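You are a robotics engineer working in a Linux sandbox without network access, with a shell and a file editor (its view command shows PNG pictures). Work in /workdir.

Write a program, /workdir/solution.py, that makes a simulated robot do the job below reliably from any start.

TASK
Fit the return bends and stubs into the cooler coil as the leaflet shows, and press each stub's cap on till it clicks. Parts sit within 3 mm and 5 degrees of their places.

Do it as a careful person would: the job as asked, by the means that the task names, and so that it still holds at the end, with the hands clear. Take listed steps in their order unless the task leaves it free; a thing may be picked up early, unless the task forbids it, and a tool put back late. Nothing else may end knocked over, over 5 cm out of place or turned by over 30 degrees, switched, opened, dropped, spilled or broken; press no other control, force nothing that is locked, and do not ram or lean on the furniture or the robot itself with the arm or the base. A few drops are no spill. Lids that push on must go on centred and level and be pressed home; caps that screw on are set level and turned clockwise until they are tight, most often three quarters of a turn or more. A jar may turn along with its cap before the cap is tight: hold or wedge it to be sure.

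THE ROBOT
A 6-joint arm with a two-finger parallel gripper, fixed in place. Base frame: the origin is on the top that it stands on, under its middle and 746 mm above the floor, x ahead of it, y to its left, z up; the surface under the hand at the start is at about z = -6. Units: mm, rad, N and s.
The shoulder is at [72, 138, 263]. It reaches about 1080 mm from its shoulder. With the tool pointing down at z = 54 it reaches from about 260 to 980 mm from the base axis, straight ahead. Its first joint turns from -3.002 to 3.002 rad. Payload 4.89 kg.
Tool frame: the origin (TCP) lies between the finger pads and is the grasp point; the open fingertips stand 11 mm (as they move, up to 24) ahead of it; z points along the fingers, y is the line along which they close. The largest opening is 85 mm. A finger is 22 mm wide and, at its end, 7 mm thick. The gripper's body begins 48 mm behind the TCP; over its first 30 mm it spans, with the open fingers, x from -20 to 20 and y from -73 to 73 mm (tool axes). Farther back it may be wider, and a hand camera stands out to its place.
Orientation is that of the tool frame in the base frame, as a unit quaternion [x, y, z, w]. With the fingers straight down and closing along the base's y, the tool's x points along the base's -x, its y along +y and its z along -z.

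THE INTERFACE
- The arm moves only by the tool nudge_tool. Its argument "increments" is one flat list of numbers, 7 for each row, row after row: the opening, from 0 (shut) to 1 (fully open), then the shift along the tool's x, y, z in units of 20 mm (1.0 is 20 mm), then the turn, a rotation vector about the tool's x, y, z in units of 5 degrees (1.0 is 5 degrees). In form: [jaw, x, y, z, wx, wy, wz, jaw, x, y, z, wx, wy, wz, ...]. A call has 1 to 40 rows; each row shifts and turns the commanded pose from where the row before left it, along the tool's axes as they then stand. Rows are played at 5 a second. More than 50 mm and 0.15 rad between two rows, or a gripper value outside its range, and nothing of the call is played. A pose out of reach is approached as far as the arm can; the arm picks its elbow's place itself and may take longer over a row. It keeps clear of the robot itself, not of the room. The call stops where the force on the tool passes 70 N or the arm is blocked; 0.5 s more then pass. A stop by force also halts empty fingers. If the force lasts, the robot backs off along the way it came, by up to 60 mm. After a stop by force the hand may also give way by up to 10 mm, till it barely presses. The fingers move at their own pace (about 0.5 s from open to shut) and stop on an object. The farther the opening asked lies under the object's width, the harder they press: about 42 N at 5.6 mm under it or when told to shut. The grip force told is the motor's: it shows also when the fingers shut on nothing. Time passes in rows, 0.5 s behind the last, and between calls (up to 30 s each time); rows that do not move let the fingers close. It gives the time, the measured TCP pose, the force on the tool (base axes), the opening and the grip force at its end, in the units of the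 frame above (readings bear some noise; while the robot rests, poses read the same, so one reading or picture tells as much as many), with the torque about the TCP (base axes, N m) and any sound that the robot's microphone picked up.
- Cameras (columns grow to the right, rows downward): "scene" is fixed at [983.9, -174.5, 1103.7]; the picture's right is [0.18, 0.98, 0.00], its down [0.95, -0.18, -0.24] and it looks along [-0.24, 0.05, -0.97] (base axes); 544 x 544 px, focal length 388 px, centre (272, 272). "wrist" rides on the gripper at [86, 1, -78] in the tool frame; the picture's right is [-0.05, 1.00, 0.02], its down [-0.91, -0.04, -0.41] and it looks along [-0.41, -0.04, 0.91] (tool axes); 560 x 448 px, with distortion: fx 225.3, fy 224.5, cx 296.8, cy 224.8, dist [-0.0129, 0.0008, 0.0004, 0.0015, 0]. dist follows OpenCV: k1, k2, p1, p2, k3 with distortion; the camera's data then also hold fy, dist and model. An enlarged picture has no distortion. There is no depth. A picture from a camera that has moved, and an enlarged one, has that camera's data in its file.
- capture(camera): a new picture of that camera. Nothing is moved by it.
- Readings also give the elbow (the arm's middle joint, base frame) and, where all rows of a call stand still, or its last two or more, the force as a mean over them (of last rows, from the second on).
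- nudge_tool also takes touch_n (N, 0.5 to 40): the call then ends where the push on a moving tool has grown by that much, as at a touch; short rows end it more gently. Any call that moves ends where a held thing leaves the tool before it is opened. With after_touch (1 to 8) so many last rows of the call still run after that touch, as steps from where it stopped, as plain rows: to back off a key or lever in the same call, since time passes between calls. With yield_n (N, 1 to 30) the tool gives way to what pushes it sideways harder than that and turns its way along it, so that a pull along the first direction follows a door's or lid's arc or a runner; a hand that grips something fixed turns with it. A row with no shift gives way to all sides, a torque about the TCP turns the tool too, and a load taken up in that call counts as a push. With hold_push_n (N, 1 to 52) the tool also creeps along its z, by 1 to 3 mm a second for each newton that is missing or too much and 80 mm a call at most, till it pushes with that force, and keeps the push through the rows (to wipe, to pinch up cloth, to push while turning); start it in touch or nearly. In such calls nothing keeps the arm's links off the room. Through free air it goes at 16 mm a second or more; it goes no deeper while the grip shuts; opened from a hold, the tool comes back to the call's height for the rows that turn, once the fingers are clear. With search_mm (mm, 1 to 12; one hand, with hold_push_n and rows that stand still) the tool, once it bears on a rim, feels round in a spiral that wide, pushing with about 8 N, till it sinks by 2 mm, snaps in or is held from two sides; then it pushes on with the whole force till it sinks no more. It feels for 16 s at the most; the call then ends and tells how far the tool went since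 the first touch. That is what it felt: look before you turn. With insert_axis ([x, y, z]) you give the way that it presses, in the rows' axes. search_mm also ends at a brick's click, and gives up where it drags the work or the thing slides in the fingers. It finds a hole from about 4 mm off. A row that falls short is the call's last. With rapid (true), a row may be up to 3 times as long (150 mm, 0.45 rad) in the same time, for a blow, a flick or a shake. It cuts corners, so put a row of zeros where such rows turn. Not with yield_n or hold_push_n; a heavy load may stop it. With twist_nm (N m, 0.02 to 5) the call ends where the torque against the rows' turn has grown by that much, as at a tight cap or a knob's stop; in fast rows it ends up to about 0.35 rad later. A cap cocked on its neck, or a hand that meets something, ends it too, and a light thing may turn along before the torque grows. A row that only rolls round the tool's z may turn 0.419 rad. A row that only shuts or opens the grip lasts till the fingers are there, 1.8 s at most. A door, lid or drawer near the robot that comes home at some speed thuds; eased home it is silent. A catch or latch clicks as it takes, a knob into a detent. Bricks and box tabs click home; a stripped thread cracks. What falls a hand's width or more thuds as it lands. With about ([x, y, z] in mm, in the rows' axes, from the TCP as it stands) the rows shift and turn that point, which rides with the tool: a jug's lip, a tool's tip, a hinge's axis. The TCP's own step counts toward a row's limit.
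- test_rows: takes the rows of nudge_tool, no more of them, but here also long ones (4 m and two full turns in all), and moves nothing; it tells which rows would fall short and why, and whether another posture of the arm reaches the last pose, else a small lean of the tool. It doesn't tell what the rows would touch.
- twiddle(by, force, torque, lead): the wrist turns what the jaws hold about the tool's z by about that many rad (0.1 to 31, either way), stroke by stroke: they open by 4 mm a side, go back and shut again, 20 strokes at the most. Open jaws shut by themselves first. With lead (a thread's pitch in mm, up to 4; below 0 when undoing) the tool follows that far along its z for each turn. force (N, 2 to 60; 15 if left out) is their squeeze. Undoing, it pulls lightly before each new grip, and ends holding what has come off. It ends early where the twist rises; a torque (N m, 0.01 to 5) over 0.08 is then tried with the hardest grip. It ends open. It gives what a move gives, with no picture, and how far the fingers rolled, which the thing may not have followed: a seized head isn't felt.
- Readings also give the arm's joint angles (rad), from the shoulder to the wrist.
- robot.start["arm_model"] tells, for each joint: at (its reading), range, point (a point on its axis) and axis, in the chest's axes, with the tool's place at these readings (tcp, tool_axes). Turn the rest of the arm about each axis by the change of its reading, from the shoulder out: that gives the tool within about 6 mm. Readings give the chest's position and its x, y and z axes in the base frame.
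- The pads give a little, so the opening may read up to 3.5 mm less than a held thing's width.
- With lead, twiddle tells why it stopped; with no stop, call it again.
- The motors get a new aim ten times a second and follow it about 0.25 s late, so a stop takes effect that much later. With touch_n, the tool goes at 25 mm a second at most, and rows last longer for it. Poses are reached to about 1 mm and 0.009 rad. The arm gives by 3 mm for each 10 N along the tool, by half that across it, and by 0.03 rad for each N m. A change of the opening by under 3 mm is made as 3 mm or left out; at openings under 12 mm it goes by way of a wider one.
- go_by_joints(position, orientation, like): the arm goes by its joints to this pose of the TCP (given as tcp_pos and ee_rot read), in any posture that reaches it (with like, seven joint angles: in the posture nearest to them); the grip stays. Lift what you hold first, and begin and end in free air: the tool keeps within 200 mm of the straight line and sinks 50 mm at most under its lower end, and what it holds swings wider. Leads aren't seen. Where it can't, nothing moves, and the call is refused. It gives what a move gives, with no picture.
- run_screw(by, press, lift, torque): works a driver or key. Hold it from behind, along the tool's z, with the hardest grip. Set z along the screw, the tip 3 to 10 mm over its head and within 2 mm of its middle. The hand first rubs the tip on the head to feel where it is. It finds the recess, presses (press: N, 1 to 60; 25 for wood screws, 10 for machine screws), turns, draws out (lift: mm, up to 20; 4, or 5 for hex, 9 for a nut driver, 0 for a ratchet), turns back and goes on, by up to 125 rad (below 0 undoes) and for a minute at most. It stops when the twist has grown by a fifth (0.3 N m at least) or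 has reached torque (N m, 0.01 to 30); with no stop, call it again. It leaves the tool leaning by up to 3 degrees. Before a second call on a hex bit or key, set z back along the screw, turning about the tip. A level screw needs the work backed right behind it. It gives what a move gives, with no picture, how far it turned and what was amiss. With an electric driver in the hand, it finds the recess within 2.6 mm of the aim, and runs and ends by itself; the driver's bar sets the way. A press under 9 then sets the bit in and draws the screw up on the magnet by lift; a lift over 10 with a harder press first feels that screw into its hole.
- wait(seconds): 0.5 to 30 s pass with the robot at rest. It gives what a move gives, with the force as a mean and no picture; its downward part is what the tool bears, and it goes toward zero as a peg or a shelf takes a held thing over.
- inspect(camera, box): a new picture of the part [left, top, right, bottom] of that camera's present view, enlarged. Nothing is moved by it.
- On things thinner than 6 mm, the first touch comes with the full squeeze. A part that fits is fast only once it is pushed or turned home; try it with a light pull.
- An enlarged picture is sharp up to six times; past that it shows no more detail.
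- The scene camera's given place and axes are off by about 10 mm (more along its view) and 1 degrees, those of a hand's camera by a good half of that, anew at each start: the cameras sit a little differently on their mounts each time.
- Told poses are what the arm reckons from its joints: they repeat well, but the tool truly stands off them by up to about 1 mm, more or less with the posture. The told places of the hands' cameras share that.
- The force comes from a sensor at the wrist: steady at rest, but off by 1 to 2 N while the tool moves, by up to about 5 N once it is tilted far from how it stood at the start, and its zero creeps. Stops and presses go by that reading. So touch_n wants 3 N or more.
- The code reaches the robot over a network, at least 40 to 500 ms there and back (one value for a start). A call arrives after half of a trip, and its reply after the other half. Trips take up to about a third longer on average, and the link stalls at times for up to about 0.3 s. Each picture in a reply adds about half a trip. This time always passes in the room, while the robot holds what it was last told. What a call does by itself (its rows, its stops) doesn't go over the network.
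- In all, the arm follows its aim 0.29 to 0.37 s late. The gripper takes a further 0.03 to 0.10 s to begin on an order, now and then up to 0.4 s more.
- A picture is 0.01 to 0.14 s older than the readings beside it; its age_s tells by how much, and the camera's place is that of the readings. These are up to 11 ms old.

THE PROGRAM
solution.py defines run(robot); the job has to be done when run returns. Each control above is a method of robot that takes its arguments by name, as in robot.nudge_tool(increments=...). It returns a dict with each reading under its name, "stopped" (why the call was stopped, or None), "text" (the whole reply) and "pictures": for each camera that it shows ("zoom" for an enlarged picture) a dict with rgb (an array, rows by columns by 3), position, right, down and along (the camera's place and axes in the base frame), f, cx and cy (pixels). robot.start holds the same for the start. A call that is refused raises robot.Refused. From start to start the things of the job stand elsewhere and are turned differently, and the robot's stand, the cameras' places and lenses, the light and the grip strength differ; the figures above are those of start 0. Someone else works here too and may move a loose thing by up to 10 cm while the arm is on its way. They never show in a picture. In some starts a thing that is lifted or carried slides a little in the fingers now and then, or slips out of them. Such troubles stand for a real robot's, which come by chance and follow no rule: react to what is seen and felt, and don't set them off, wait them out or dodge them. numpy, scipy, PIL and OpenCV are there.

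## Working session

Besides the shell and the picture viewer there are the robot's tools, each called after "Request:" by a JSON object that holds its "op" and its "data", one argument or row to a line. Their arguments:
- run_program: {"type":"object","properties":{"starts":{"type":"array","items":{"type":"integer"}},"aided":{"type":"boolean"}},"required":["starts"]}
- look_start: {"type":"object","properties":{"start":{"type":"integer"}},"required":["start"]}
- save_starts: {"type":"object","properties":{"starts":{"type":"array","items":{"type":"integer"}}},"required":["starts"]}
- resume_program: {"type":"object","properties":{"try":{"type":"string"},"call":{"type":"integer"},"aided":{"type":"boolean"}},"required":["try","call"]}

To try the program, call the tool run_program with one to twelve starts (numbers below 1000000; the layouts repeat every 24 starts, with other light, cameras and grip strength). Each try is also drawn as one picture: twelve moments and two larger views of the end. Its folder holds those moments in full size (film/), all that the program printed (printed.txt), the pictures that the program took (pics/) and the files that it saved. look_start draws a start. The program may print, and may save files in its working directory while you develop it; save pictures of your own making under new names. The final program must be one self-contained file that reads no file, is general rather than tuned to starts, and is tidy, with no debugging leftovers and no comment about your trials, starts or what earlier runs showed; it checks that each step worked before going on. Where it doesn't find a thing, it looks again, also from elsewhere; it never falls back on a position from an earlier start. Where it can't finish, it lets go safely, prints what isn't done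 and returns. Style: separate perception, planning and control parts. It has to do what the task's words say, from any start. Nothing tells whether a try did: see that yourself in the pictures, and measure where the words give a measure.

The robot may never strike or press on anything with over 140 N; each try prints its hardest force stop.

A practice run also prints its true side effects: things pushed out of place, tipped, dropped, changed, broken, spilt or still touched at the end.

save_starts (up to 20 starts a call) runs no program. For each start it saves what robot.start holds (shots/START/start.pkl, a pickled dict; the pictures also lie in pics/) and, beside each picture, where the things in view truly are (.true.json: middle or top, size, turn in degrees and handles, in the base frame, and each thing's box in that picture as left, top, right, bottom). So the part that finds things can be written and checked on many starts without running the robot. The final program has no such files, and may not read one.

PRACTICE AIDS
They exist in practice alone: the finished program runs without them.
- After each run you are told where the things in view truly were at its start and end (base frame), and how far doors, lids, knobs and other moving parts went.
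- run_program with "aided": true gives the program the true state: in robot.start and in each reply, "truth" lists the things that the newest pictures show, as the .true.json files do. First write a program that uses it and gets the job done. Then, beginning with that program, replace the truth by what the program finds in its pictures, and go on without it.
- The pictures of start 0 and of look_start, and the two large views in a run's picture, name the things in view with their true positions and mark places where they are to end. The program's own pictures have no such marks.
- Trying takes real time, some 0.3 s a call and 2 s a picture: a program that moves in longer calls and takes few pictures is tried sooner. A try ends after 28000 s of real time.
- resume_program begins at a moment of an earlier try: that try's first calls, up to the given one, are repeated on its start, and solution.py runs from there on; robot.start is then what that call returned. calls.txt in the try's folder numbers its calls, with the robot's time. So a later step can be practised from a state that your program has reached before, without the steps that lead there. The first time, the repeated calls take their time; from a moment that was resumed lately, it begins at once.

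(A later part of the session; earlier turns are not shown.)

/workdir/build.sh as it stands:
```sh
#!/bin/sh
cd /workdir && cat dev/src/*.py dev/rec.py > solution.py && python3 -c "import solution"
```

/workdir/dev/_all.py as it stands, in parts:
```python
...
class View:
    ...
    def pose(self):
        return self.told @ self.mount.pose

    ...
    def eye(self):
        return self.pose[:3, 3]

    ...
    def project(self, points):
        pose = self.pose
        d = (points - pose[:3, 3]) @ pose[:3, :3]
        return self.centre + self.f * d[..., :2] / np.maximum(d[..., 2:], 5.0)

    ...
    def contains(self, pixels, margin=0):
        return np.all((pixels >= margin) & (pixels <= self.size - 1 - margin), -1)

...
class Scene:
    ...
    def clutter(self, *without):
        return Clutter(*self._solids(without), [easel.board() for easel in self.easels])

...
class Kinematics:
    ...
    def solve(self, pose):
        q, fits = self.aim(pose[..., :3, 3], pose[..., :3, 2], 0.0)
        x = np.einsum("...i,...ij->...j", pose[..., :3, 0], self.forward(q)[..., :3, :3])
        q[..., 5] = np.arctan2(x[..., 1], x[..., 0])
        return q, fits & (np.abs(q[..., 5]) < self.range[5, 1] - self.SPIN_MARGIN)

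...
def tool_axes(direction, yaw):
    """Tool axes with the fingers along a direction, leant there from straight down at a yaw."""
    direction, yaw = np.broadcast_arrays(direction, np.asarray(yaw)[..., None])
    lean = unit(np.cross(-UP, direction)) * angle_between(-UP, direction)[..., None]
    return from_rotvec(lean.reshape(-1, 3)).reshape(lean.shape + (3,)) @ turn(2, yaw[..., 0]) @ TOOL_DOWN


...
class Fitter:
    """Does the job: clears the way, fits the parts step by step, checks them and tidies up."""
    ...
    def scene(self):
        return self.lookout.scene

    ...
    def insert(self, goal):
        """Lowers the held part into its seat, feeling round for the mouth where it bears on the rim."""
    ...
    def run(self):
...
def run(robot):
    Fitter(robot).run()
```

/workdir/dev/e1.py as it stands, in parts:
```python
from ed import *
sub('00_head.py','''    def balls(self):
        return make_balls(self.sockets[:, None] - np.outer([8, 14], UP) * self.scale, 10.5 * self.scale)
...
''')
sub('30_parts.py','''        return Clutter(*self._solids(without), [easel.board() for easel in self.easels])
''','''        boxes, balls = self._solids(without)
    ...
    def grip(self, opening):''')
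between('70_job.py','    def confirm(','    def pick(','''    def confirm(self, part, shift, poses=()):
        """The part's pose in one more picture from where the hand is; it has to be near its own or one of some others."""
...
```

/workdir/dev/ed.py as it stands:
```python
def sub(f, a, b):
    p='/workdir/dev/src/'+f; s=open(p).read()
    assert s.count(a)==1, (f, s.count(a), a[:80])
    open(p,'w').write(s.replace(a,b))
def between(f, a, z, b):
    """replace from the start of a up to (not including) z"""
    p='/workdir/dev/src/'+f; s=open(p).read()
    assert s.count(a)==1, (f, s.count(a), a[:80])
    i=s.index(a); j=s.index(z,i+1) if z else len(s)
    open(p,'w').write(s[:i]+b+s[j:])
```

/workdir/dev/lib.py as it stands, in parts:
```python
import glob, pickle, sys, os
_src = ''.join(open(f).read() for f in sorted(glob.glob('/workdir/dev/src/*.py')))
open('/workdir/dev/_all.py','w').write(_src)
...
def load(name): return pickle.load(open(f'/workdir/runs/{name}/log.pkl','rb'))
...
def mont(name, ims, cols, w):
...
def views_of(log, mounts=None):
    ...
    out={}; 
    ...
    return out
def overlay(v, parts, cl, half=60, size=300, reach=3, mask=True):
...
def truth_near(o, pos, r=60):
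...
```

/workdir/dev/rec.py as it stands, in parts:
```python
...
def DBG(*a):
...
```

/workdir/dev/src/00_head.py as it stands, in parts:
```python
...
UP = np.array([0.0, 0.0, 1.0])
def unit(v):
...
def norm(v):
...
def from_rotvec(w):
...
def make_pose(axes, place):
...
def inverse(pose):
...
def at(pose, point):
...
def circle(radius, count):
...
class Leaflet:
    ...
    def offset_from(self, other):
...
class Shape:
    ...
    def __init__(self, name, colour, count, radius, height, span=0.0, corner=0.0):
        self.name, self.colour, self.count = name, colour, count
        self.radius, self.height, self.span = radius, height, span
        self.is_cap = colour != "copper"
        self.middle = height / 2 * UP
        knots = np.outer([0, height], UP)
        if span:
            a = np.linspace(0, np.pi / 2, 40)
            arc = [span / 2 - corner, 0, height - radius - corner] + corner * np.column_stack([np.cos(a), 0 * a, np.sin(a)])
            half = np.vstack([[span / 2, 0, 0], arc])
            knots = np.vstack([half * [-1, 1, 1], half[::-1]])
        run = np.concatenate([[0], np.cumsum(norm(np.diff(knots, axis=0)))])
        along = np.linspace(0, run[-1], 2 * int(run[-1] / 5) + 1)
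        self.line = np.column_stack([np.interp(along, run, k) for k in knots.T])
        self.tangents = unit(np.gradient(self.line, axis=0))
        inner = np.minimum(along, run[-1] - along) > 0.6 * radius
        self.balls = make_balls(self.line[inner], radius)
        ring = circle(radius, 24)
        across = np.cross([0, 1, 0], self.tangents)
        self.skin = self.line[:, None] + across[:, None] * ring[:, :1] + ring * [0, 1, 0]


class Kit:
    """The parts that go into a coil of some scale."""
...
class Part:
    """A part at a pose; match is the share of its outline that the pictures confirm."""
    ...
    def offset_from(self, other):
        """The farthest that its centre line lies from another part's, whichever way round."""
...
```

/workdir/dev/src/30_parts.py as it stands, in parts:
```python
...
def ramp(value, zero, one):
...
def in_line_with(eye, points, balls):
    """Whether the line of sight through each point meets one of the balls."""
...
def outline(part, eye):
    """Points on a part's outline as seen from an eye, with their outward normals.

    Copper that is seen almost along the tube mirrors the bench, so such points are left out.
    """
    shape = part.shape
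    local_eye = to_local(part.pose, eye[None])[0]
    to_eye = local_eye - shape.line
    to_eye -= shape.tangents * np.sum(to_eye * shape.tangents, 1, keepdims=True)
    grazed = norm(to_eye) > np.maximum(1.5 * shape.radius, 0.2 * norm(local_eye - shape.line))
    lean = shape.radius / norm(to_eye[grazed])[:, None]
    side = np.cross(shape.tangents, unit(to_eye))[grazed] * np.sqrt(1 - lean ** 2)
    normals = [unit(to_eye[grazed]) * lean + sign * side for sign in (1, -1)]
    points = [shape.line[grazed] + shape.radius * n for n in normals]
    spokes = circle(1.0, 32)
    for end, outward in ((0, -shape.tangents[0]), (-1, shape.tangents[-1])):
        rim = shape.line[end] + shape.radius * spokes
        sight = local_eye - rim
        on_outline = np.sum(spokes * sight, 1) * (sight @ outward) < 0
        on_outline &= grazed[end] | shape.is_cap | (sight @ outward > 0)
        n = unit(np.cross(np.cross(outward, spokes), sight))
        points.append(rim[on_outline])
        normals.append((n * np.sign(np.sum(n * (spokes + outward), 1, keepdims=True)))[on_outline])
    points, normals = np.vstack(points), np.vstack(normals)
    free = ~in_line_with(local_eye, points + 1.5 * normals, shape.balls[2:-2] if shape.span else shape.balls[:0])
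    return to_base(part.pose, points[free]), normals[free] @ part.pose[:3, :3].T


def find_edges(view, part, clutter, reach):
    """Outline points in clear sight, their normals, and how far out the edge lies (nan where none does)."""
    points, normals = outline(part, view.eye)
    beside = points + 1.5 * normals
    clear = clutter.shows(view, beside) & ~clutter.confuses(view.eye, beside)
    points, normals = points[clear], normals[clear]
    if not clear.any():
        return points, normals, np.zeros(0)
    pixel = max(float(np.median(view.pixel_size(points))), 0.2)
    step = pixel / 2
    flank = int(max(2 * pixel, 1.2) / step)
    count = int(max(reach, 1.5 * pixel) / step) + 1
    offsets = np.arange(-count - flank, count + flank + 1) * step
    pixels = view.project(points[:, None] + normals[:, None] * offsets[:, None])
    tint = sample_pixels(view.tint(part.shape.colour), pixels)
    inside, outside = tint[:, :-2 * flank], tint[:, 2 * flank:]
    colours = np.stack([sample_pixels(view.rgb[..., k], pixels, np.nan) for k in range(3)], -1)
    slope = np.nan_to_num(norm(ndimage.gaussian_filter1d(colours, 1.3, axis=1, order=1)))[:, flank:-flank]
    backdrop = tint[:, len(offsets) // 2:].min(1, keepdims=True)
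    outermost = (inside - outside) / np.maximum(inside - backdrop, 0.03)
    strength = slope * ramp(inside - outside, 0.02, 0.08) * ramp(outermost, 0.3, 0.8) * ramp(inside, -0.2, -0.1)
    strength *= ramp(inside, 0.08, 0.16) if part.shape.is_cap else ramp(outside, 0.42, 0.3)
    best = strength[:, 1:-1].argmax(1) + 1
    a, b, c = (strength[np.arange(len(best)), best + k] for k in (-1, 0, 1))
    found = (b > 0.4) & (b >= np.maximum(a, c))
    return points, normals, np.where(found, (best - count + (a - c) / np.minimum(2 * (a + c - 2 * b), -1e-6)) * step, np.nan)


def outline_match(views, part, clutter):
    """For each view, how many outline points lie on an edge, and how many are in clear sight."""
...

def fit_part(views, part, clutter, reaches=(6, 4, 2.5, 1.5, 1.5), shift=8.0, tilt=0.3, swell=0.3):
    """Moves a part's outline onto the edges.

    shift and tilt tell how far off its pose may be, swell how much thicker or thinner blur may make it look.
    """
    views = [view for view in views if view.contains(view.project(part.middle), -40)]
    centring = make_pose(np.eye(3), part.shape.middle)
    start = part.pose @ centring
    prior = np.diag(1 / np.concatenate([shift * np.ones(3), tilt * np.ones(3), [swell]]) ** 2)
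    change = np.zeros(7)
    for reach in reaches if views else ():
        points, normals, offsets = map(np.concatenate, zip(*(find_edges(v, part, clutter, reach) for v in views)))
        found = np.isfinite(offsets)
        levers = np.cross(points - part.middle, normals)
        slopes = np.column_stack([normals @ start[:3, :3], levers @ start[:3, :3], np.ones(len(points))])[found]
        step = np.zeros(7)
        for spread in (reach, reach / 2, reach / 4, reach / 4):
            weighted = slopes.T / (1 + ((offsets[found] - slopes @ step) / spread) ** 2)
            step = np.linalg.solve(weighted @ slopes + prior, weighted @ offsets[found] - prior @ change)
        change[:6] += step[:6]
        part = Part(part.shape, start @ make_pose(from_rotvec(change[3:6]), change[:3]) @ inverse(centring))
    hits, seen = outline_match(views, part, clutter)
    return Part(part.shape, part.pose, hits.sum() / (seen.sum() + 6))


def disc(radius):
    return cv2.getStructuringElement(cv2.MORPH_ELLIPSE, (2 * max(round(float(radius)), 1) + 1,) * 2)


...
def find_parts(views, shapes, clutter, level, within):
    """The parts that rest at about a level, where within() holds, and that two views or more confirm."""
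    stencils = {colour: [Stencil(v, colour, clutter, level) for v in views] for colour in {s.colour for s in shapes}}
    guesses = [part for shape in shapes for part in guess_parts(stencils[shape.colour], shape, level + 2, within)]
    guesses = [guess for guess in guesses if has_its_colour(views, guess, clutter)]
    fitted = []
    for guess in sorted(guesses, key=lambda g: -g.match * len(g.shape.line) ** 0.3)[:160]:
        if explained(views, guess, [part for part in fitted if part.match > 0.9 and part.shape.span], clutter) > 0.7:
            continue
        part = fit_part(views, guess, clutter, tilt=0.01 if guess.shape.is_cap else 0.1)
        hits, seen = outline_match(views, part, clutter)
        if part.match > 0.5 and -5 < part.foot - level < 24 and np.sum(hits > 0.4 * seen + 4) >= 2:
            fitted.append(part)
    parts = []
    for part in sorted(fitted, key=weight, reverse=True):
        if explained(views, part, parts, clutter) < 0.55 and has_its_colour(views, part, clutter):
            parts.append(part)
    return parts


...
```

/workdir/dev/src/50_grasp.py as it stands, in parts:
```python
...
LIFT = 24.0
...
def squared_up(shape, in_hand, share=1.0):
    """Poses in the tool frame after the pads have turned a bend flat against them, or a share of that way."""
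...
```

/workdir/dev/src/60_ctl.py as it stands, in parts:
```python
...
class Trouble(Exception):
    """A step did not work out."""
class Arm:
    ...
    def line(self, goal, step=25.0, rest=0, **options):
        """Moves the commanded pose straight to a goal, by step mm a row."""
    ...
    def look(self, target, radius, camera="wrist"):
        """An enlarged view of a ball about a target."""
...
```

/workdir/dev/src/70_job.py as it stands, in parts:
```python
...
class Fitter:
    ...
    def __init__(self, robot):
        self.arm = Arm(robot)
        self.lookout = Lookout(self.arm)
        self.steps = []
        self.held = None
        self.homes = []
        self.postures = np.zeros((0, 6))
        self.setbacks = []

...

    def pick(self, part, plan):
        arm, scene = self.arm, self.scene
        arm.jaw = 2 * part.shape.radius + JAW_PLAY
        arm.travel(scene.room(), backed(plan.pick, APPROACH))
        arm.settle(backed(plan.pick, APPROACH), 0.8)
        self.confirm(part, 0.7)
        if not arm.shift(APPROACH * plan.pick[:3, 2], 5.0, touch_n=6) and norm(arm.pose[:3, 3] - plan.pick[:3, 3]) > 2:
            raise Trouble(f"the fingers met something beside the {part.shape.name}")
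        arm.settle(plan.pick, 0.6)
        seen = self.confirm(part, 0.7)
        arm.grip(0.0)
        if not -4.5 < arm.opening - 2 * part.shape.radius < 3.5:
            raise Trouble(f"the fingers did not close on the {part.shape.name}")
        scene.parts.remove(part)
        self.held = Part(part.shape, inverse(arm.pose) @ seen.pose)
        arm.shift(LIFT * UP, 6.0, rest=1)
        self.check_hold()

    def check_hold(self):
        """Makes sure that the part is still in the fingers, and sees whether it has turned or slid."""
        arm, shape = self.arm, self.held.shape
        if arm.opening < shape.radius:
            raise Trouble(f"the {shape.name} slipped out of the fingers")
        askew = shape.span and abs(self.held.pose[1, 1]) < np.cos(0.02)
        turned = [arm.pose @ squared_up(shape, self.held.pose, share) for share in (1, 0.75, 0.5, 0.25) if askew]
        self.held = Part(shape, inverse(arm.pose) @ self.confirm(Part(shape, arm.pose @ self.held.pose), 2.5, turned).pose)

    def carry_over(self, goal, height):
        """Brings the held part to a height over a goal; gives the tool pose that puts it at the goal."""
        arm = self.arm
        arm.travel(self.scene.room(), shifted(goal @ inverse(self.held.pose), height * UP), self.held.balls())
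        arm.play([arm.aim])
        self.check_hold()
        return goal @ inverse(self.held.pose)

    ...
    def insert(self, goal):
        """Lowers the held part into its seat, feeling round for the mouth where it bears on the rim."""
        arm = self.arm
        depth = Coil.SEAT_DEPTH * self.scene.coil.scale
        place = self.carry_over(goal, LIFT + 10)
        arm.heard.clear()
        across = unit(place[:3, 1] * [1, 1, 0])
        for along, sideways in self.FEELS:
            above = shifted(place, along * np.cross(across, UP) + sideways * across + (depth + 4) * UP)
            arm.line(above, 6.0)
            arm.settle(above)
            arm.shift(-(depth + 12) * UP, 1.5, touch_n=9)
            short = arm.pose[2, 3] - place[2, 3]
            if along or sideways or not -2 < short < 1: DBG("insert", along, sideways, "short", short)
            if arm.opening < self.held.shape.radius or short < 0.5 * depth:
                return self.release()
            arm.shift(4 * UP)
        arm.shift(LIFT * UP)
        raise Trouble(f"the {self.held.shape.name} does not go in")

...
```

Request:
{"op": "run_program", "data": {
  "starts": [0],
  "aided": true
}}

```text
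start 0: the program ran to its end; ended at 1026 s after 785 calls; force stops 0; side effects: none; picture: runs/010_start0/film.png
truly, at the start (base frame, mm): long return bend middle [769.0, 356.0, 22.0], turned 146.0 degrees; short return bend middle [299.0, -38.0, 22.0], turned -105.0 degrees; short return bend middle [489.0, 82.0, 22.0], turned -120.0 degrees; short return bend middle [396.0, -382.0, 22.0], turned -4.0 degrees; long return bend middle [353.0, -49.0, 22.0], turned -95.0 degrees; short return bend middle [899.0, 357.0, 22.0], turned 95.0 degrees; short return bend middle [510.0, -322.0, 22.0], turned 49.0 degrees; short return bend middle [633.0, -207.0, 22.0], turned 20.0 degrees; long return bend middle [835.0, -25.0, 22.0], turned -122.0 degrees; short copper stub middle [965.0, 69.0, 24.0], turned -166.0 degrees; long copper stub middle [915.0, 216.0, 45.0], turned -154.0 degrees; red stub cap middle [678.0, 291.0, 2.0], turned 164.0 degrees; blue stub cap middle [587.0, 150.0, 2.0], turned 162.0 degrees; coil leaflet middle [431.0, 279.0, 130.0], turned 46.0 degrees
truly, at the end (base frame, mm): long return bend middle [700.0, -35.0, 107.0], turned 175.0 degrees; short return bend middle [678.0, -88.0, 107.0], turned 41.0 degrees; short return bend middle [579.0, 29.0, 107.0], turned -139.0 degrees; short return bend middle [657.0, 95.0, 107.0], turned 40.0 degrees; long return bend middle [628.0, -29.0, 107.0], turned -95.0 degrees; short return bend middle [570.0, -78.0, 107.0], turned -49.0 degrees; short return bend middle [726.0, 54.0, 107.0], turned 130.0 degrees; short return bend middle [687.0, 20.0, 107.0], turned -50.0 degrees; long return bend middle [556.0, -23.0, 107.0], turned 176.0 degrees; short copper stub middle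 [619.0, -137.0, 109.0], turned 165.0 degrees; long copper stub middle [776.0, -5.0, 125.0], turned -169.0 degrees; red stub cap middle [619.0, -137.0, 136.0], turned 118.0 degrees; blue stub cap middle [776.0, -5.0, 167.0], turned 176.0 degrees
```

```bash
cd /workdir && cut -c1-200 runs/010_start0/printed.txt
```

```text
#32 easel 0.75 [503.04, 208.87, 0.8]
#41 easel 0.65 [82.85, 661.92, 4.03]
#62 calibrated [648.14, -12.12, 91.45, 0.7, 51.05] [-0.74, 8.26, -1.54, 1.27, -2.44, -1.86] 0.31
#116 survey [3, 6, 0, 2, 1, 1]short stub[915 217  40] m0.66 t0
#124 plan long bend [768, 356, 21] 0.0/0 None
#160 plan long bend [835, -24, 21] 0.8/15 None
#172 confirm [0.27, 0.56, 0.84, 0.84, 0.84] 48 [-0.87, 3.62, 1.04]
#175 confirm [0.27, 0.63, 0.87, 0.87, 0.88] 48 [-0.62, 2.06, 0.37]
#182 insert 0 0 short 10.53
#190 insert 2.2 0 short 5.93
#200 examined long bend [560.04, -18.61, 114.74] 0.89 tilt 3.81 moved 14.37
Looking again: the long bend does not sit right.
#211 rescan [836, -24, 22] [3, 6, 0, 2, 1, 1]short stub[915 217  40] m0.66 t0
#219 examined long bend [561.18, -19.35, 113.92] 0.91 tilt 8.17 moved 3.78
#219 plan long bend [561, -19, 113] 0.1/8 None
#255 plan long bend [353, -48, 22] 0.5/7 None
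#268 confirm [0.88] 40 [-1.47, 0.47, 0.2]
#278 insert 0 0 short 7.13
#286 insert 2.2 0 short -1.17
#304 plan short bend [898, 357, 21] 0.2/7 None
#313 confirm [0.9, 0.9, 0.9, 0.9, 0.9] 57 [-0.33, -4.43, 0.98]
#341 plan short bend [633, -206, 21] 0.8/15 None
#351 confirm [0.27, 0.37, 0.86, 0.88, 0.88] 59 [-0.54, 1.26, 0.51]
#354 confirm [0.32, 0.49, 0.71, 0.85, 0.84] 39 [-1.87, 0.58, 0.08]
#361 insert 0 0 short 12.06
#369 insert 2.2 0 short 0.16
#387 plan short bend [510, -321, 22] 0.1/0 None
#423 examined short bend [396.07, -381.86, 21.88] 0.98 tilt 0.1 moved 2.36
#423 plan short bend [396, -381, 21] 0.1/0 None
#462 plan short bend [489, 81, 21] 0.1/0 None
#498 plan short bend [298, -37, 21] 0.4/15 None
#510 confirm [0.21, 0.75, 0.88, 0.88, 0.88] 59 [-0.59, -1.26, 0.6]
#513 confirm [0.25, 0.3, 0.64, 0.8, 0.82] 39 [-1.99, -1.28, -0.45]
#520 insert 0 0 short 12.32
#528 insert 2.2 0 short 0.32
#546 plan short stub [965, 70, 23] 0.2/7 None
#579 examined short stub [619.62, -136.31, 107.83] 0.92 tilt 0.12 moved 2.04
#627 survey [3, 6, 1, 1, 1, 1]long stub[915 217  44] m0.65 t0
#639 examined long stub [915.13, 216.19, 44.32] 0.71 tilt 0.28 moved 1.33
#639 plan long stub [915, 216, 44] 0.1/0 None
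#642 confirm [0.63] 106 [-0.17, 0.17, -0.08]
#649 confirm [0.65] 106 [-0.19, 0.14, -0.1]
#652 confirm [0.54] 62 [-0.5, -0.01, 0.45]
#662 insert 0 0 short 10.59
#670 insert 2.2 0 short -1.41
#688 plan red cap [678, 291, 3] 0.0/0 None
   #720 t 945.2 ['heard: snap'] None [619.5, -136.9, 167.4]
#720 pressed 0.91 [-0.12, -0.52, -0.79] [-1.1, 1.6, 17.1] ['heard: snap']
#737 plan blue cap [587, 150, 3] 0.0/0 None
   #770 t 1006.2 ['heard: snap'] None [777.1, -4.3, 198.2]
#770 pressed 0.98 [1.51, -0.09, -0.62] [-1.2, 0.0, 18.5] ['heard: snap']
#783 examined blue cap [775.97, -4.87, 167.83] 0.79 tilt 0.39 moved 1.16
All parts are fitted.
cpu 61 calls 786
                                                                                                                                                                                                        
```

View /workdir/runs/010_start0/film.png

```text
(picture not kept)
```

```bash
cd /workdir && cat >> dev/lib.py <<'E'
import _all
class Done(Exception): pass
class Replay:
    class Refused(Exception): pass
    def __init__(s, log, upto=10**9): s.log=log; s.start=log[0][2]; s.i=0; s.upto=upto
    def __getattr__(s, name):
        def call(**kw):
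            s.i+=1
            if s.i>s.upto or s.i>=len(s.log) or s.log[s.i][0]!=name: raise Done(s.i)
            return s.log[s.i][2]
        return call
def replay(log, upto=10**9, hook=None, quiet=True):
    r=Replay(log,upto); _all.DBG=(lambda *a:None) if quiet else (lambda *a:print('#',r.i,*a)); _all.DBG_parts=lambda s:''
    f=Fitter(r)
    if hook: hook(f,r)
    try: f.run()
    except Done as d: print('replayed to',d)
    return f
E
cat > dev/t1.py <<'E'
import sys; sys.path.insert(0,'/workdir/dev')
from lib import *
log=load('010_start0')
K=[]
def hook(f,r):
    c=f.confirm
    def confirm(part,shift,poses=()):
        s=c(part,shift,poses); K.append((r.i,part,shift,s,f.scene.clutter(part),f.arm.pose)); return s
    f.confirm=confirm
f=replay(log,hook=hook)
pickle.dump((K,f.arm.mounts,f.scene),open('/tmp/k.pkl','wb'))
E
python3 dev/t1.py
cat > dev/t2.py <<'E'
import sys; sys.path.insert(0,'/workdir/dev')
from lib import *
log=load('010_start0'); K,m,sc=pickle.load(open('/tmp/k.pkl','rb')); V=views_of(log,m)
ims=[]
for i,part,shift,s,cl,tool in K:
    if i in (172,175,268,351,354,513,642,649,652,655): ims+=overlay(V[i],[s],cl,62,400,mask=False)
    if i==642:
        for j in [j for j in V if 627<j<=639][::2][:2]: ims+=overlay(V[j],[part],cl,62,400,mask=False)
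mont('a',ims,4,400)
E
python3 dev/t2.py
```

```text
Looking again: the long bend does not sit right.
All parts are fitted.
```

View /workdir/v/a.png

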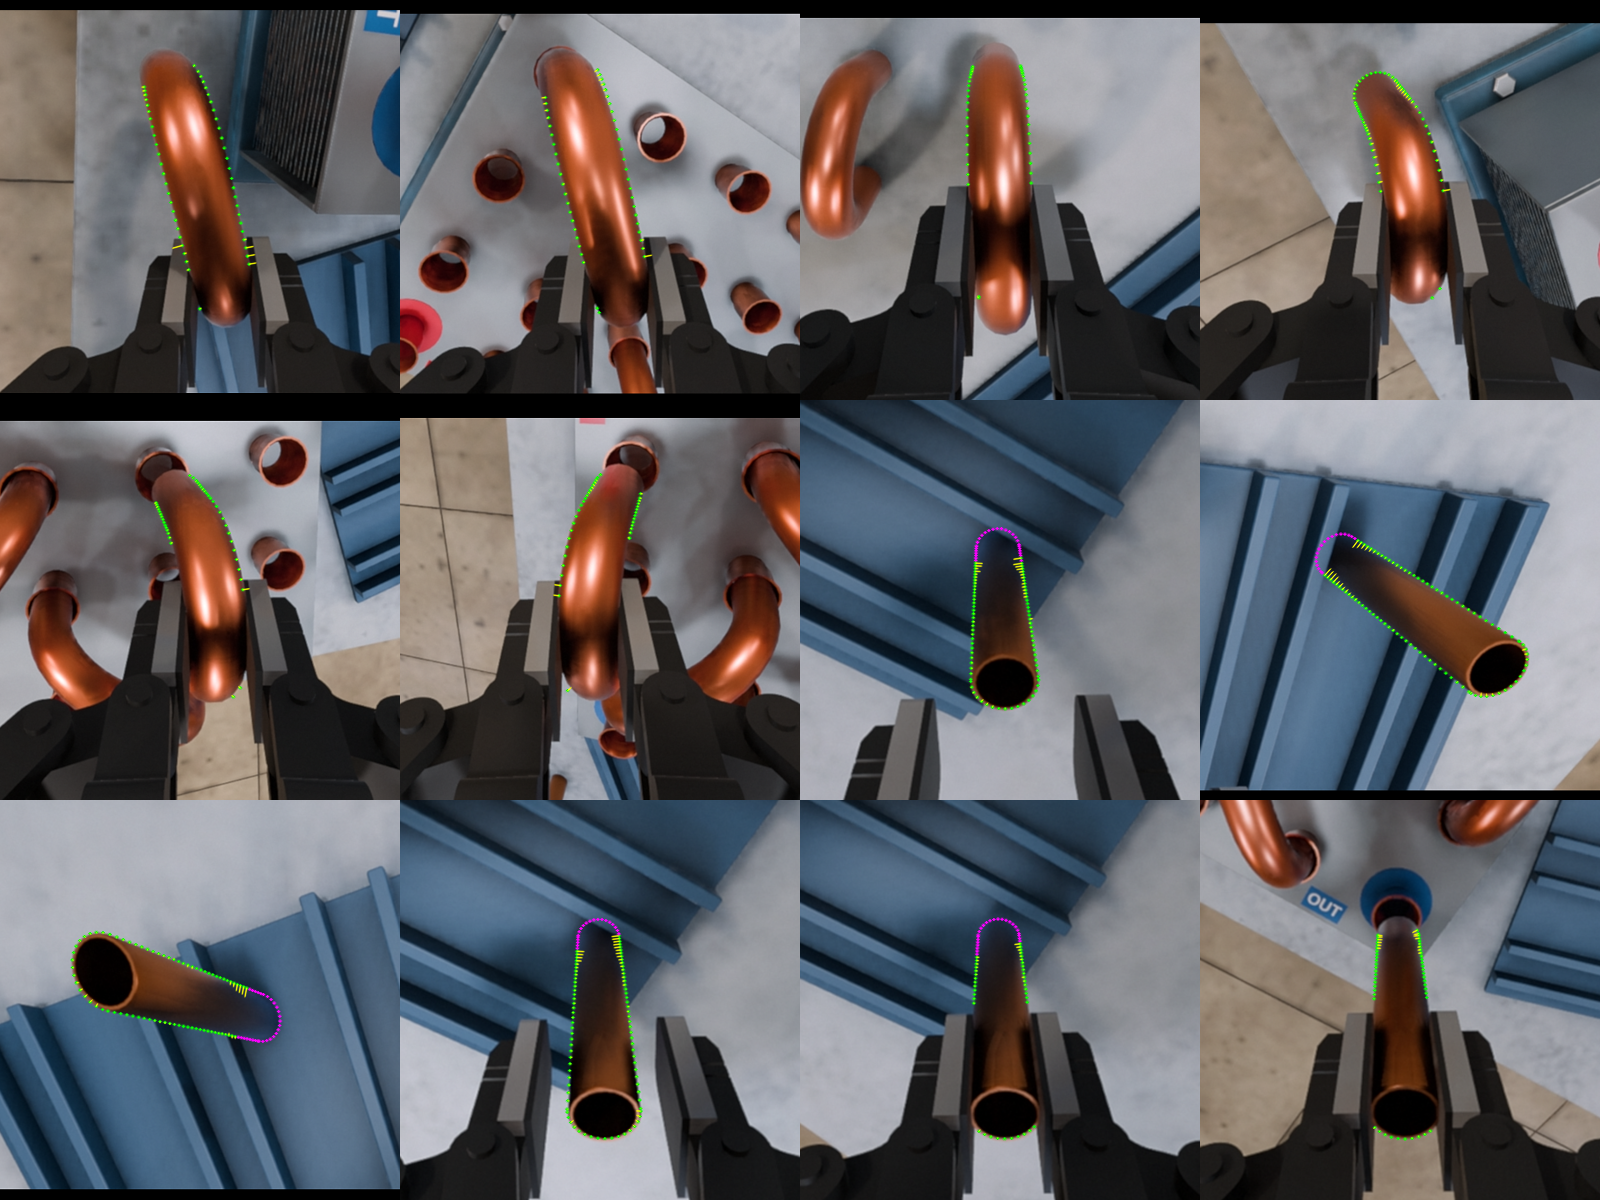

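```bash
cd /workdir && cat > dev/e2.py <<'E'
from ed import *
sub('30_parts.py','''    Copper that is seen almost along the tube mirrors the bench, so such points are left out.
''','''    A straight tube that is seen almost end-on mirrors the bench, so such points are left out.
''')
sub('30_parts.py','''    points, normals = np.vstack(points), np.vstack(normals)
''','''    for side in (1, -1):
        arc = shape.line[~grazed & shape.curved & (side * shape.line[:, 0] > 0)]
        if len(arc):
            n = circle(1.0, 24) @ tool_axes(unit(arc.mean(0) - local_eye), 0.0).T
            rim = arc[(((arc - local_eye) @ n.T + shape.radius) / norm(arc - local_eye)[:, None]).argmax(0)] + shape.radius * n
            on_outline = ~in_line_with(local_eye, rim + 0.2 * n, shape.balls)
            points.append(rim[on_outline])
            normals.append(n[on_outline])
    points, normals = np.vstack(points), np.vstack(normals)
''')
sub('00_head.py','''        inner = np.minimum''','''        self.curved = norm(np.gradient(self.tangents, axis=0)) > 0.05
        inner = np.minimum''')
sub('30_parts.py','''    strength = slope * ramp(inside - outside, 0.02, 0.08) * ramp(outermost, 0.3, 0.8) * ramp(inside, -0.2, -0.1)
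''','''    mirrors_rack = (abs(part.pose[2, 2]) > 0.95) & (points[:, 2:] < part.foot + 0.4 * part.shape.height)
    strength = slope * ramp(inside - outside, 0.02, 0.08) * ramp(outermost, 0.3, 0.8)
    strength *= ramp(inside + 0.3 * mirrors_rack, -0.2, -0.1)
''')
between('30_parts.py','def fit_part(','def disc(','''def fit_part(views, part, clutter, shift=8.0, tilt=0.3, frame=None):
    """Moves a part's outline onto the edges, allowing that blur makes it look thicker or thinner.

    shift and tilt tell how far off its pose may be, along and about the axes of a frame.
    """
    views = [view for view in views if view.contains(view.project(part.middle), -40)]
    frame = make_pose(part.pose[:3, :3], part.middle) if frame is None else frame
    in_frame = inverse(frame) @ part.pose
    prior = np.diag(1 / np.concatenate([shift * np.ones(3), tilt * np.ones(3), [0.3]]) ** 2)
    change = np.zeros(7)
    for reach in np.minimum([6, 4, 2.5, 1.5, 1.5], 3 * np.max(shift)) if views else ():
        points, normals, offsets = map(np.concatenate, zip(*(find_edges(v, part, clutter, reach) for v in views)))
        found = np.isfinite(offsets)
        levers = np.cross(points - at(frame, change[:3]), normals)
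        slopes = np.column_stack([normals @ frame[:3, :3], levers @ frame[:3, :3], np.ones(len(points))])[found]
        step = np.zeros(7)
        for spread in (reach, reach / 2, reach / 4, reach / 4):
            weighted = slopes.T / (1 + ((offsets[found] - slopes @ step) / spread) ** 2)
            step = np.linalg.solve(weighted @ slopes + prior, weighted @ offsets[found] - prior @ change)
        change[:6] += step[:6]
        part = Part(part.shape, frame @ make_pose(from_rotvec(change[3:6]), change[:3]) @ in_frame)
    hits, seen = outline_match(views, part, clutter)
    return Part(part.shape, part.pose, hits.sum() / (seen.sum() + 6))


def fit_held_part(view, parts, clutter, tool):
    """The pose of a part between the pads, from some guesses. It counts as slid only if that fits clearly better."""
    tilt = 0.02 if parts[0].shape.is_cap else 0.08
    best = max((fit_part([view], part, clutter, (0.1, 2, 0.1), (tilt, 0.002, tilt), tool) for part in parts),
               key=lambda part: part.match)
    slid = fit_part([view], best, clutter, (3, 0.3, 3), (0.01, tilt / 4, 0.01), tool)
    return slid if slid.match > best.match + 0.08 else best


''')
between('70_job.py','    def confirm(','    def pick(','''    def confirm(self, part, fit):
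        """The part's pose by fit(view, clutter) in one more picture from where the hand is, if that shows it."""
        view = self.arm.look(part.middle, 30 + part.shape.height / 2)
        clutter = self.scene.clutter(part)
        count = outline_match([view], part, clutter)[1, 0]
        if count < 12:
            DBG("confirm: unseen")
            return part
        seen = fit(view, clutter)
        if seen.offset_from(part) > 2 or seen.match < 0.7: DBG("confirm", seen.match, count, (inverse(self.arm.pose) @ seen.pose - inverse(self.arm.pose) @ part.pose)[:3, 3])
        if seen.match < 0.5 * count / (count + 6):
            raise Trouble(f"the {part.shape.name} is not where it was")
        return seen

    def confirm_loose(self, part):
        self.confirm(part, lambda view, clutter: fit_part([view], part, clutter, 0.7, 0.01))

''')
sub('70_job.py','''        self.confirm(part, 0.7)
        if not arm.shift''','''        self.confirm_loose(part)
        if not arm.shift''')
sub('70_job.py','seen = self.confirm(part, 0.7)','self.confirm_loose(part)')
sub('70_job.py','inverse(arm.pose) @ seen.pose)\n        arm.shift(LIFT','inverse(arm.pose) @ part.pose)\n        arm.shift(LIFT')
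between('70_job.py','''        askew = shape.span''','    def carry_over(','''        shares = (0.25, 0.5, 0.75, 1) if shape.span and abs(self.held.pose[1, 1]) < np.cos(0.04) else ()
        guesses = [Part(shape, arm.pose @ squared_up(shape, self.held.pose, share)) for share in (0, *shares)]
        seen = self.confirm(guesses[0], lambda view, clutter: fit_held_part(view, guesses, clutter, arm.pose))
        self.held = Part(shape, inverse(arm.pose) @ seen.pose)

''')
E
cd dev && python3 e2.py && cd .. && cat > dev/t2.py <<'E'
import sys; sys.path.insert(0,'/workdir/dev')
from lib import *
log=load('010_start0'); K,m,sc=pickle.load(open('/tmp/k.pkl','rb')); V=views_of(log,m)
kit=Kit(sc.coil.scale); S={s.name:s for s in kit.shapes}
ims=[]
for i,part,shift,s,cl,tool in K:
    sh=S[part.shape.name]
    if shift<1: held=inverse(tool)@part.pose; continue
    shares = (0.25, 0.5, 0.75, 1) if sh.span and abs(held[1, 1]) < np.cos(0.04) else ()
    g=[Part(sh,tool@squared_up(sh,held,a)) for a in (0,*shares)]
    f=fit_held_part(V[i],g,cl,tool); sl=fit_part([V[i]], f, cl, (3, 0.3, 3), (0.01, 0.02, 0.01), tool)
    new=inverse(tool)@f.pose
    T=truth_near(log[i][2],f.middle,8)
    print(i,sh.name,'%.2f %.2f'%(f.match,sl.match),'d',(new-held)[:3,3],'slid',(inverse(tool)@sl.pose-new)[:3,3],'err',T and (f.middle-T[0][1])@tool[:3,:3],'tilt %.1f'%np.degrees(f.tilt),T and T[0][3], 'yaw %.1f'%((np.degrees(np.arctan2(f.pose[1,0],f.pose[0,0]))-T[0][2]+90)%180-90) if T and sh.span else '')
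    held=new
    if i in (172,175,268,351,354,513,652,655): ims+=overlay(V[i],[f],cl,62,400,mask=False)
mont('a',ims,4,350)
E
python3 dev/t2.py
```

```text
132 long bend 0.92 0.92 d [-0.06 -0.42 -0.02] slid [-0.92  0.01  0.46] err [ 1.09  0.29 -0.13] tilt 0.6 1 yaw -0.1
135 long bend 0.89 0.88 d [-0.02 -0.01 -0.01] slid [-1.01  0.04  0.48] err [-0.05  0.03 -0.25] tilt 0.3 0 yaw 0.0
172 long bend 0.87 0.87 d [-0.15  2.26  0.84] slid [ 0.03 -0.04  0.51] err [-0.68  0.56  0.57] tilt 3.9 4 yaw 0.0
175 long bend 0.89 0.91 d [-0.02 -0.4  -0.03] slid [ 0.26 -0.1  -0.02] err [-0.66  0.47  0.22] tilt 1.7 1 yaw 0.5
227 long bend 0.90 0.90 d [ 0.01 -0.15 -0.  ] slid [ 0.14 -0.04  0.03] err [-0.19 -0.05  0.55] tilt 8.0 9 yaw 0.7
230 long bend 0.86 0.88 d [ 0.    0.04 -0.  ] slid [-0.53 -0.07  0.06] err [-1.02  0.02 -0.11] tilt 0.6 1 yaw -0.0
268 long bend 0.86 0.86 d [-0.02  0.39 -0.01] slid [-1.5   0.03  0.94] err [0.41 0.59 0.02] tilt 0.3 1 yaw 0.4
271 long bend 0.78 0.83 d [-0.01  0.1  -0.  ] slid [-1.23  0.06 -0.28] err [ 0.39  0.32 -0.18] tilt 0.4 1 yaw 0.0
313 short bend 0.91 0.91 d [ 0.03 -4.22  0.41] slid [ 0.05 -0.01  0.5 ] err [-1.33 -0.1   0.6 ] tilt 4.8 5 yaw 0.1
316 short bend 0.89 0.89 d [-0.01 -0.01 -0.  ] slid [-0.46 -0.02  0.22] err [-0.73  0.17  0.4 ] tilt 0.7 1 yaw -0.4
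351 short bend 0.90 0.89 d [-0.09  0.44 -0.09] slid [-0.32 -0.    0.37] err [-0.24  0.38  0.15] tilt 0.3 0 yaw 0.5
354 short bend 0.86 0.88 d [-0.27  0.26 -0.01] slid [-0.66  0.17  0.45] err [-0.18  0.71  0.13] tilt 2.1 2 yaw 1.4
395 short bend 0.91 0.91 d [-0.04  0.11 -0.01] slid [-0.56  0.    0.4 ] err [ 0.16  0.73 -0.24] tilt 0.4 0 yaw 0.3
398 short bend 0.89 0.89 d [-0.01 -0.43 -0.  ] slid [-0.84 -0.02  0.71] err [ 0.53  0.29 -0.24] tilt 0.2 0 yaw 0.6
434 short bend 0.91 0.91 d [-0.05  1.16 -0.02] slid [-0.63  0.01  0.22] err [ 0.04  0.29 -0.2 ] tilt 0.5 1 yaw 0.0
437 short bend 0.89 0.89 d [-0.02  0.02 -0.01] slid [-1.12  0.02  0.21] err [ 0.13  0.52 -0.31] tilt 0.4 0 yaw 0.3
470 short bend 0.90 0.91 d [-0.04  0.58 -0.01] slid [-0.21  0.   -0.06] err [-0.01  0.05  0.1 ] tilt 0.3 1 yaw -0.2
473 short bend 0.89 0.89 d [-0.   -0.21 -0.  ] slid [-0.5  -0.01  0.47] err [-0.4  -0.62  0.61] tilt 0.6 0 yaw -0.2
510 short bend 0.89 0.89 d [-0.26 -0.25  0.15] slid [-0.28 -0.01  0.1 ] err [0.69 0.53 0.77] tilt 0.6 0 yaw -0.5
513 short bend 0.88 0.85 d [-0.14 -0.57 -0.02] slid [-0.96 -0.17  0.62] err [ 0.02 -0.19  0.69] tilt 1.6 2 yaw -2.0
559 short stub 0.88 0.88 d [-0.04  0.47 -0.  ] slid [-1.05  0.01  0.94] err [-0.19  0.28  0.21] tilt 0.4 0 
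562 short stub 0.79 0.81 d [-0.01  0.09 -0.01] slid [-0.77 -0.01  0.32] err [-0.07  0.42  0.29] tilt 0.7 1 
652 long stub 0.81 0.78 d [-3.17 -0.63  0.75] slid [-0.61 -0.03  0.33] err [-1.45  0.45  1.62] tilt 1.1 0 
655 long stub 0.72 0.72 d [-0.02  0.64 -0.01] slid [-0.57 -0.02 -0.05] err [-1.41  0.41  1.52] tilt 0.5 1 
697 red cap 0.77 0.77 d [0.02 0.43 0.01] slid [-0.6   0.03  1.45] err [-0.33 -0.09 -1.67] tilt 0.5 0 
700 red cap 0.73 0.73 d [0.01 0.05 0.01] slid [-0.81  0.01  1.28] err [-0.14  0.12 -0.86] tilt 0.2 0 
749 blue cap 0.77 0.77 d [-0.39  0.51  1.83] slid [-0.63  0.03  0.8 ] err [-1.27  0.27 -0.17] tilt 0.2 0 
752 blue cap 0.71 0.71 d [ 0.01 -0.12  0.01] slid [-0.51  0.    0.85] err [-0.69  0.28 -0.46] tilt 0.2 0 
```

View /workdir/v/a.png

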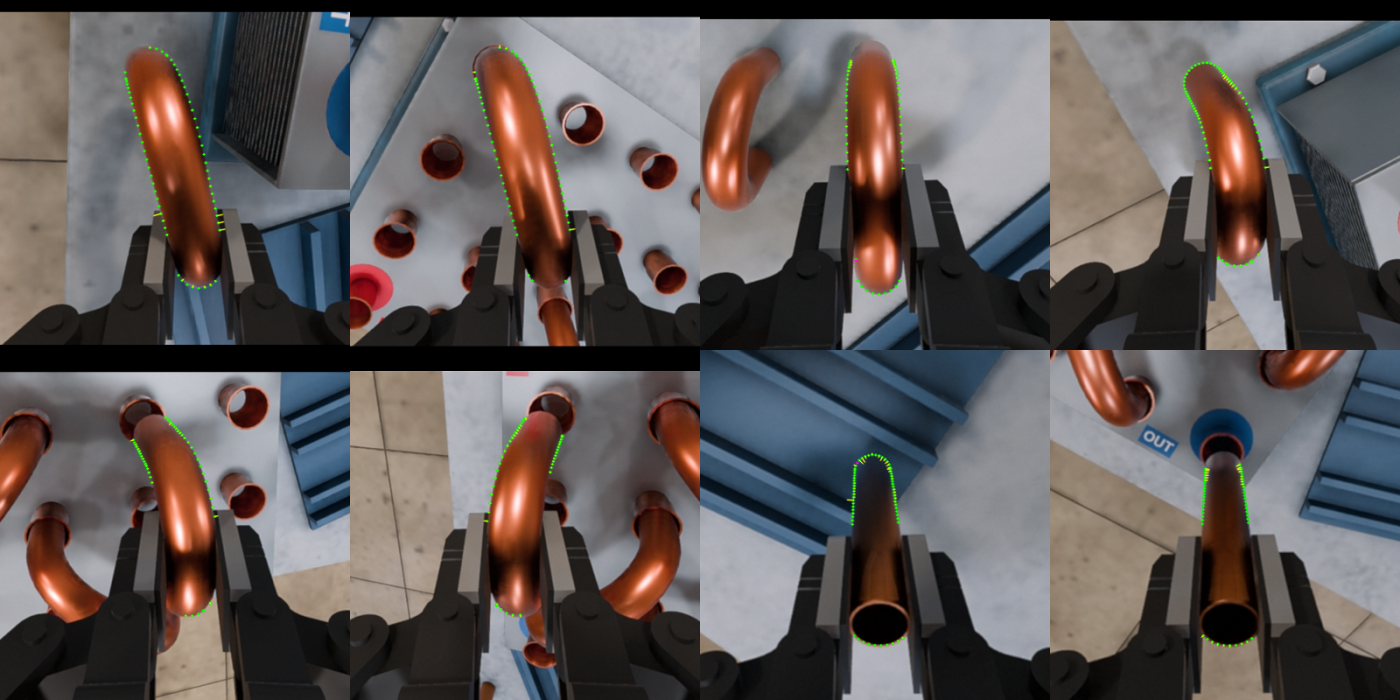

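```bash
cd /workdir && cat > dev/e3.py <<'E'
from ed import *
sub('70_job.py','''        self.confirm(part, lambda view, clutter: fit_part([view], part, clutter, 0.7, 0.01))
''','''        """Also notes how far off the part looks from here, so that this is not taken for a slide later."""
        seen = self.confirm(part, lambda view, clutter: fit_part([view], part, clutter, (1.0, 0.3, 1.0), 0.01, self.arm.pose))
        self.sight_error = inverse(part.pose) @ seen.pose
''')
sub('70_job.py','''        guesses = [Part(shape, arm.pose @ squared_up(shape, self.held.pose, share)) for share in (0, *shares)]
''','''        guesses = [Part(shape, arm.pose @ squared_up(shape, self.held.pose, share) @ self.sight_error) for share in (0, *shares)]
''')
sub('70_job.py','''        self.held = Part(shape, inverse(arm.pose) @ seen.pose)
''','''        self.held = Part(shape, inverse(arm.pose) @ seen.pose @ inverse(self.sight_error))
''')
sub('70_job.py','''        self.held = None
        self.homes''','''        self.held = None
        self.sight_error = np.eye(4)
        self.homes''')
sub('70_job.py','''            arm.shift(-(depth + 12) * UP, 1.5, touch_n=9)
            short = arm.pose[2, 3] - place[2, 3]
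''','''            for force in (4, 10):
                arm.shift((place[2, 3] - arm.pose[2, 3] - 8) * UP, 1.2, touch_n=force)
                short = arm.pose[2, 3] - place[2, 3]
                if not 1.5 < short < 0.7 * depth:
                    break
''')
sub('70_job.py','short < 0.5 * depth:','short < 0.35 * depth:')
sub('30_parts.py','''        if part.match > 0.5 and -5 < part.foot - level < 24 and''','''        highest_foot = 10 if part.tilt < 0.3 and not part.shape.span else 24
        if part.match > 0.5 and -5 < part.foot - level < highest_foot and''')
E
cd dev && python3 e3.py && cd .. && ./build.sh
```

```text
(no output)
```

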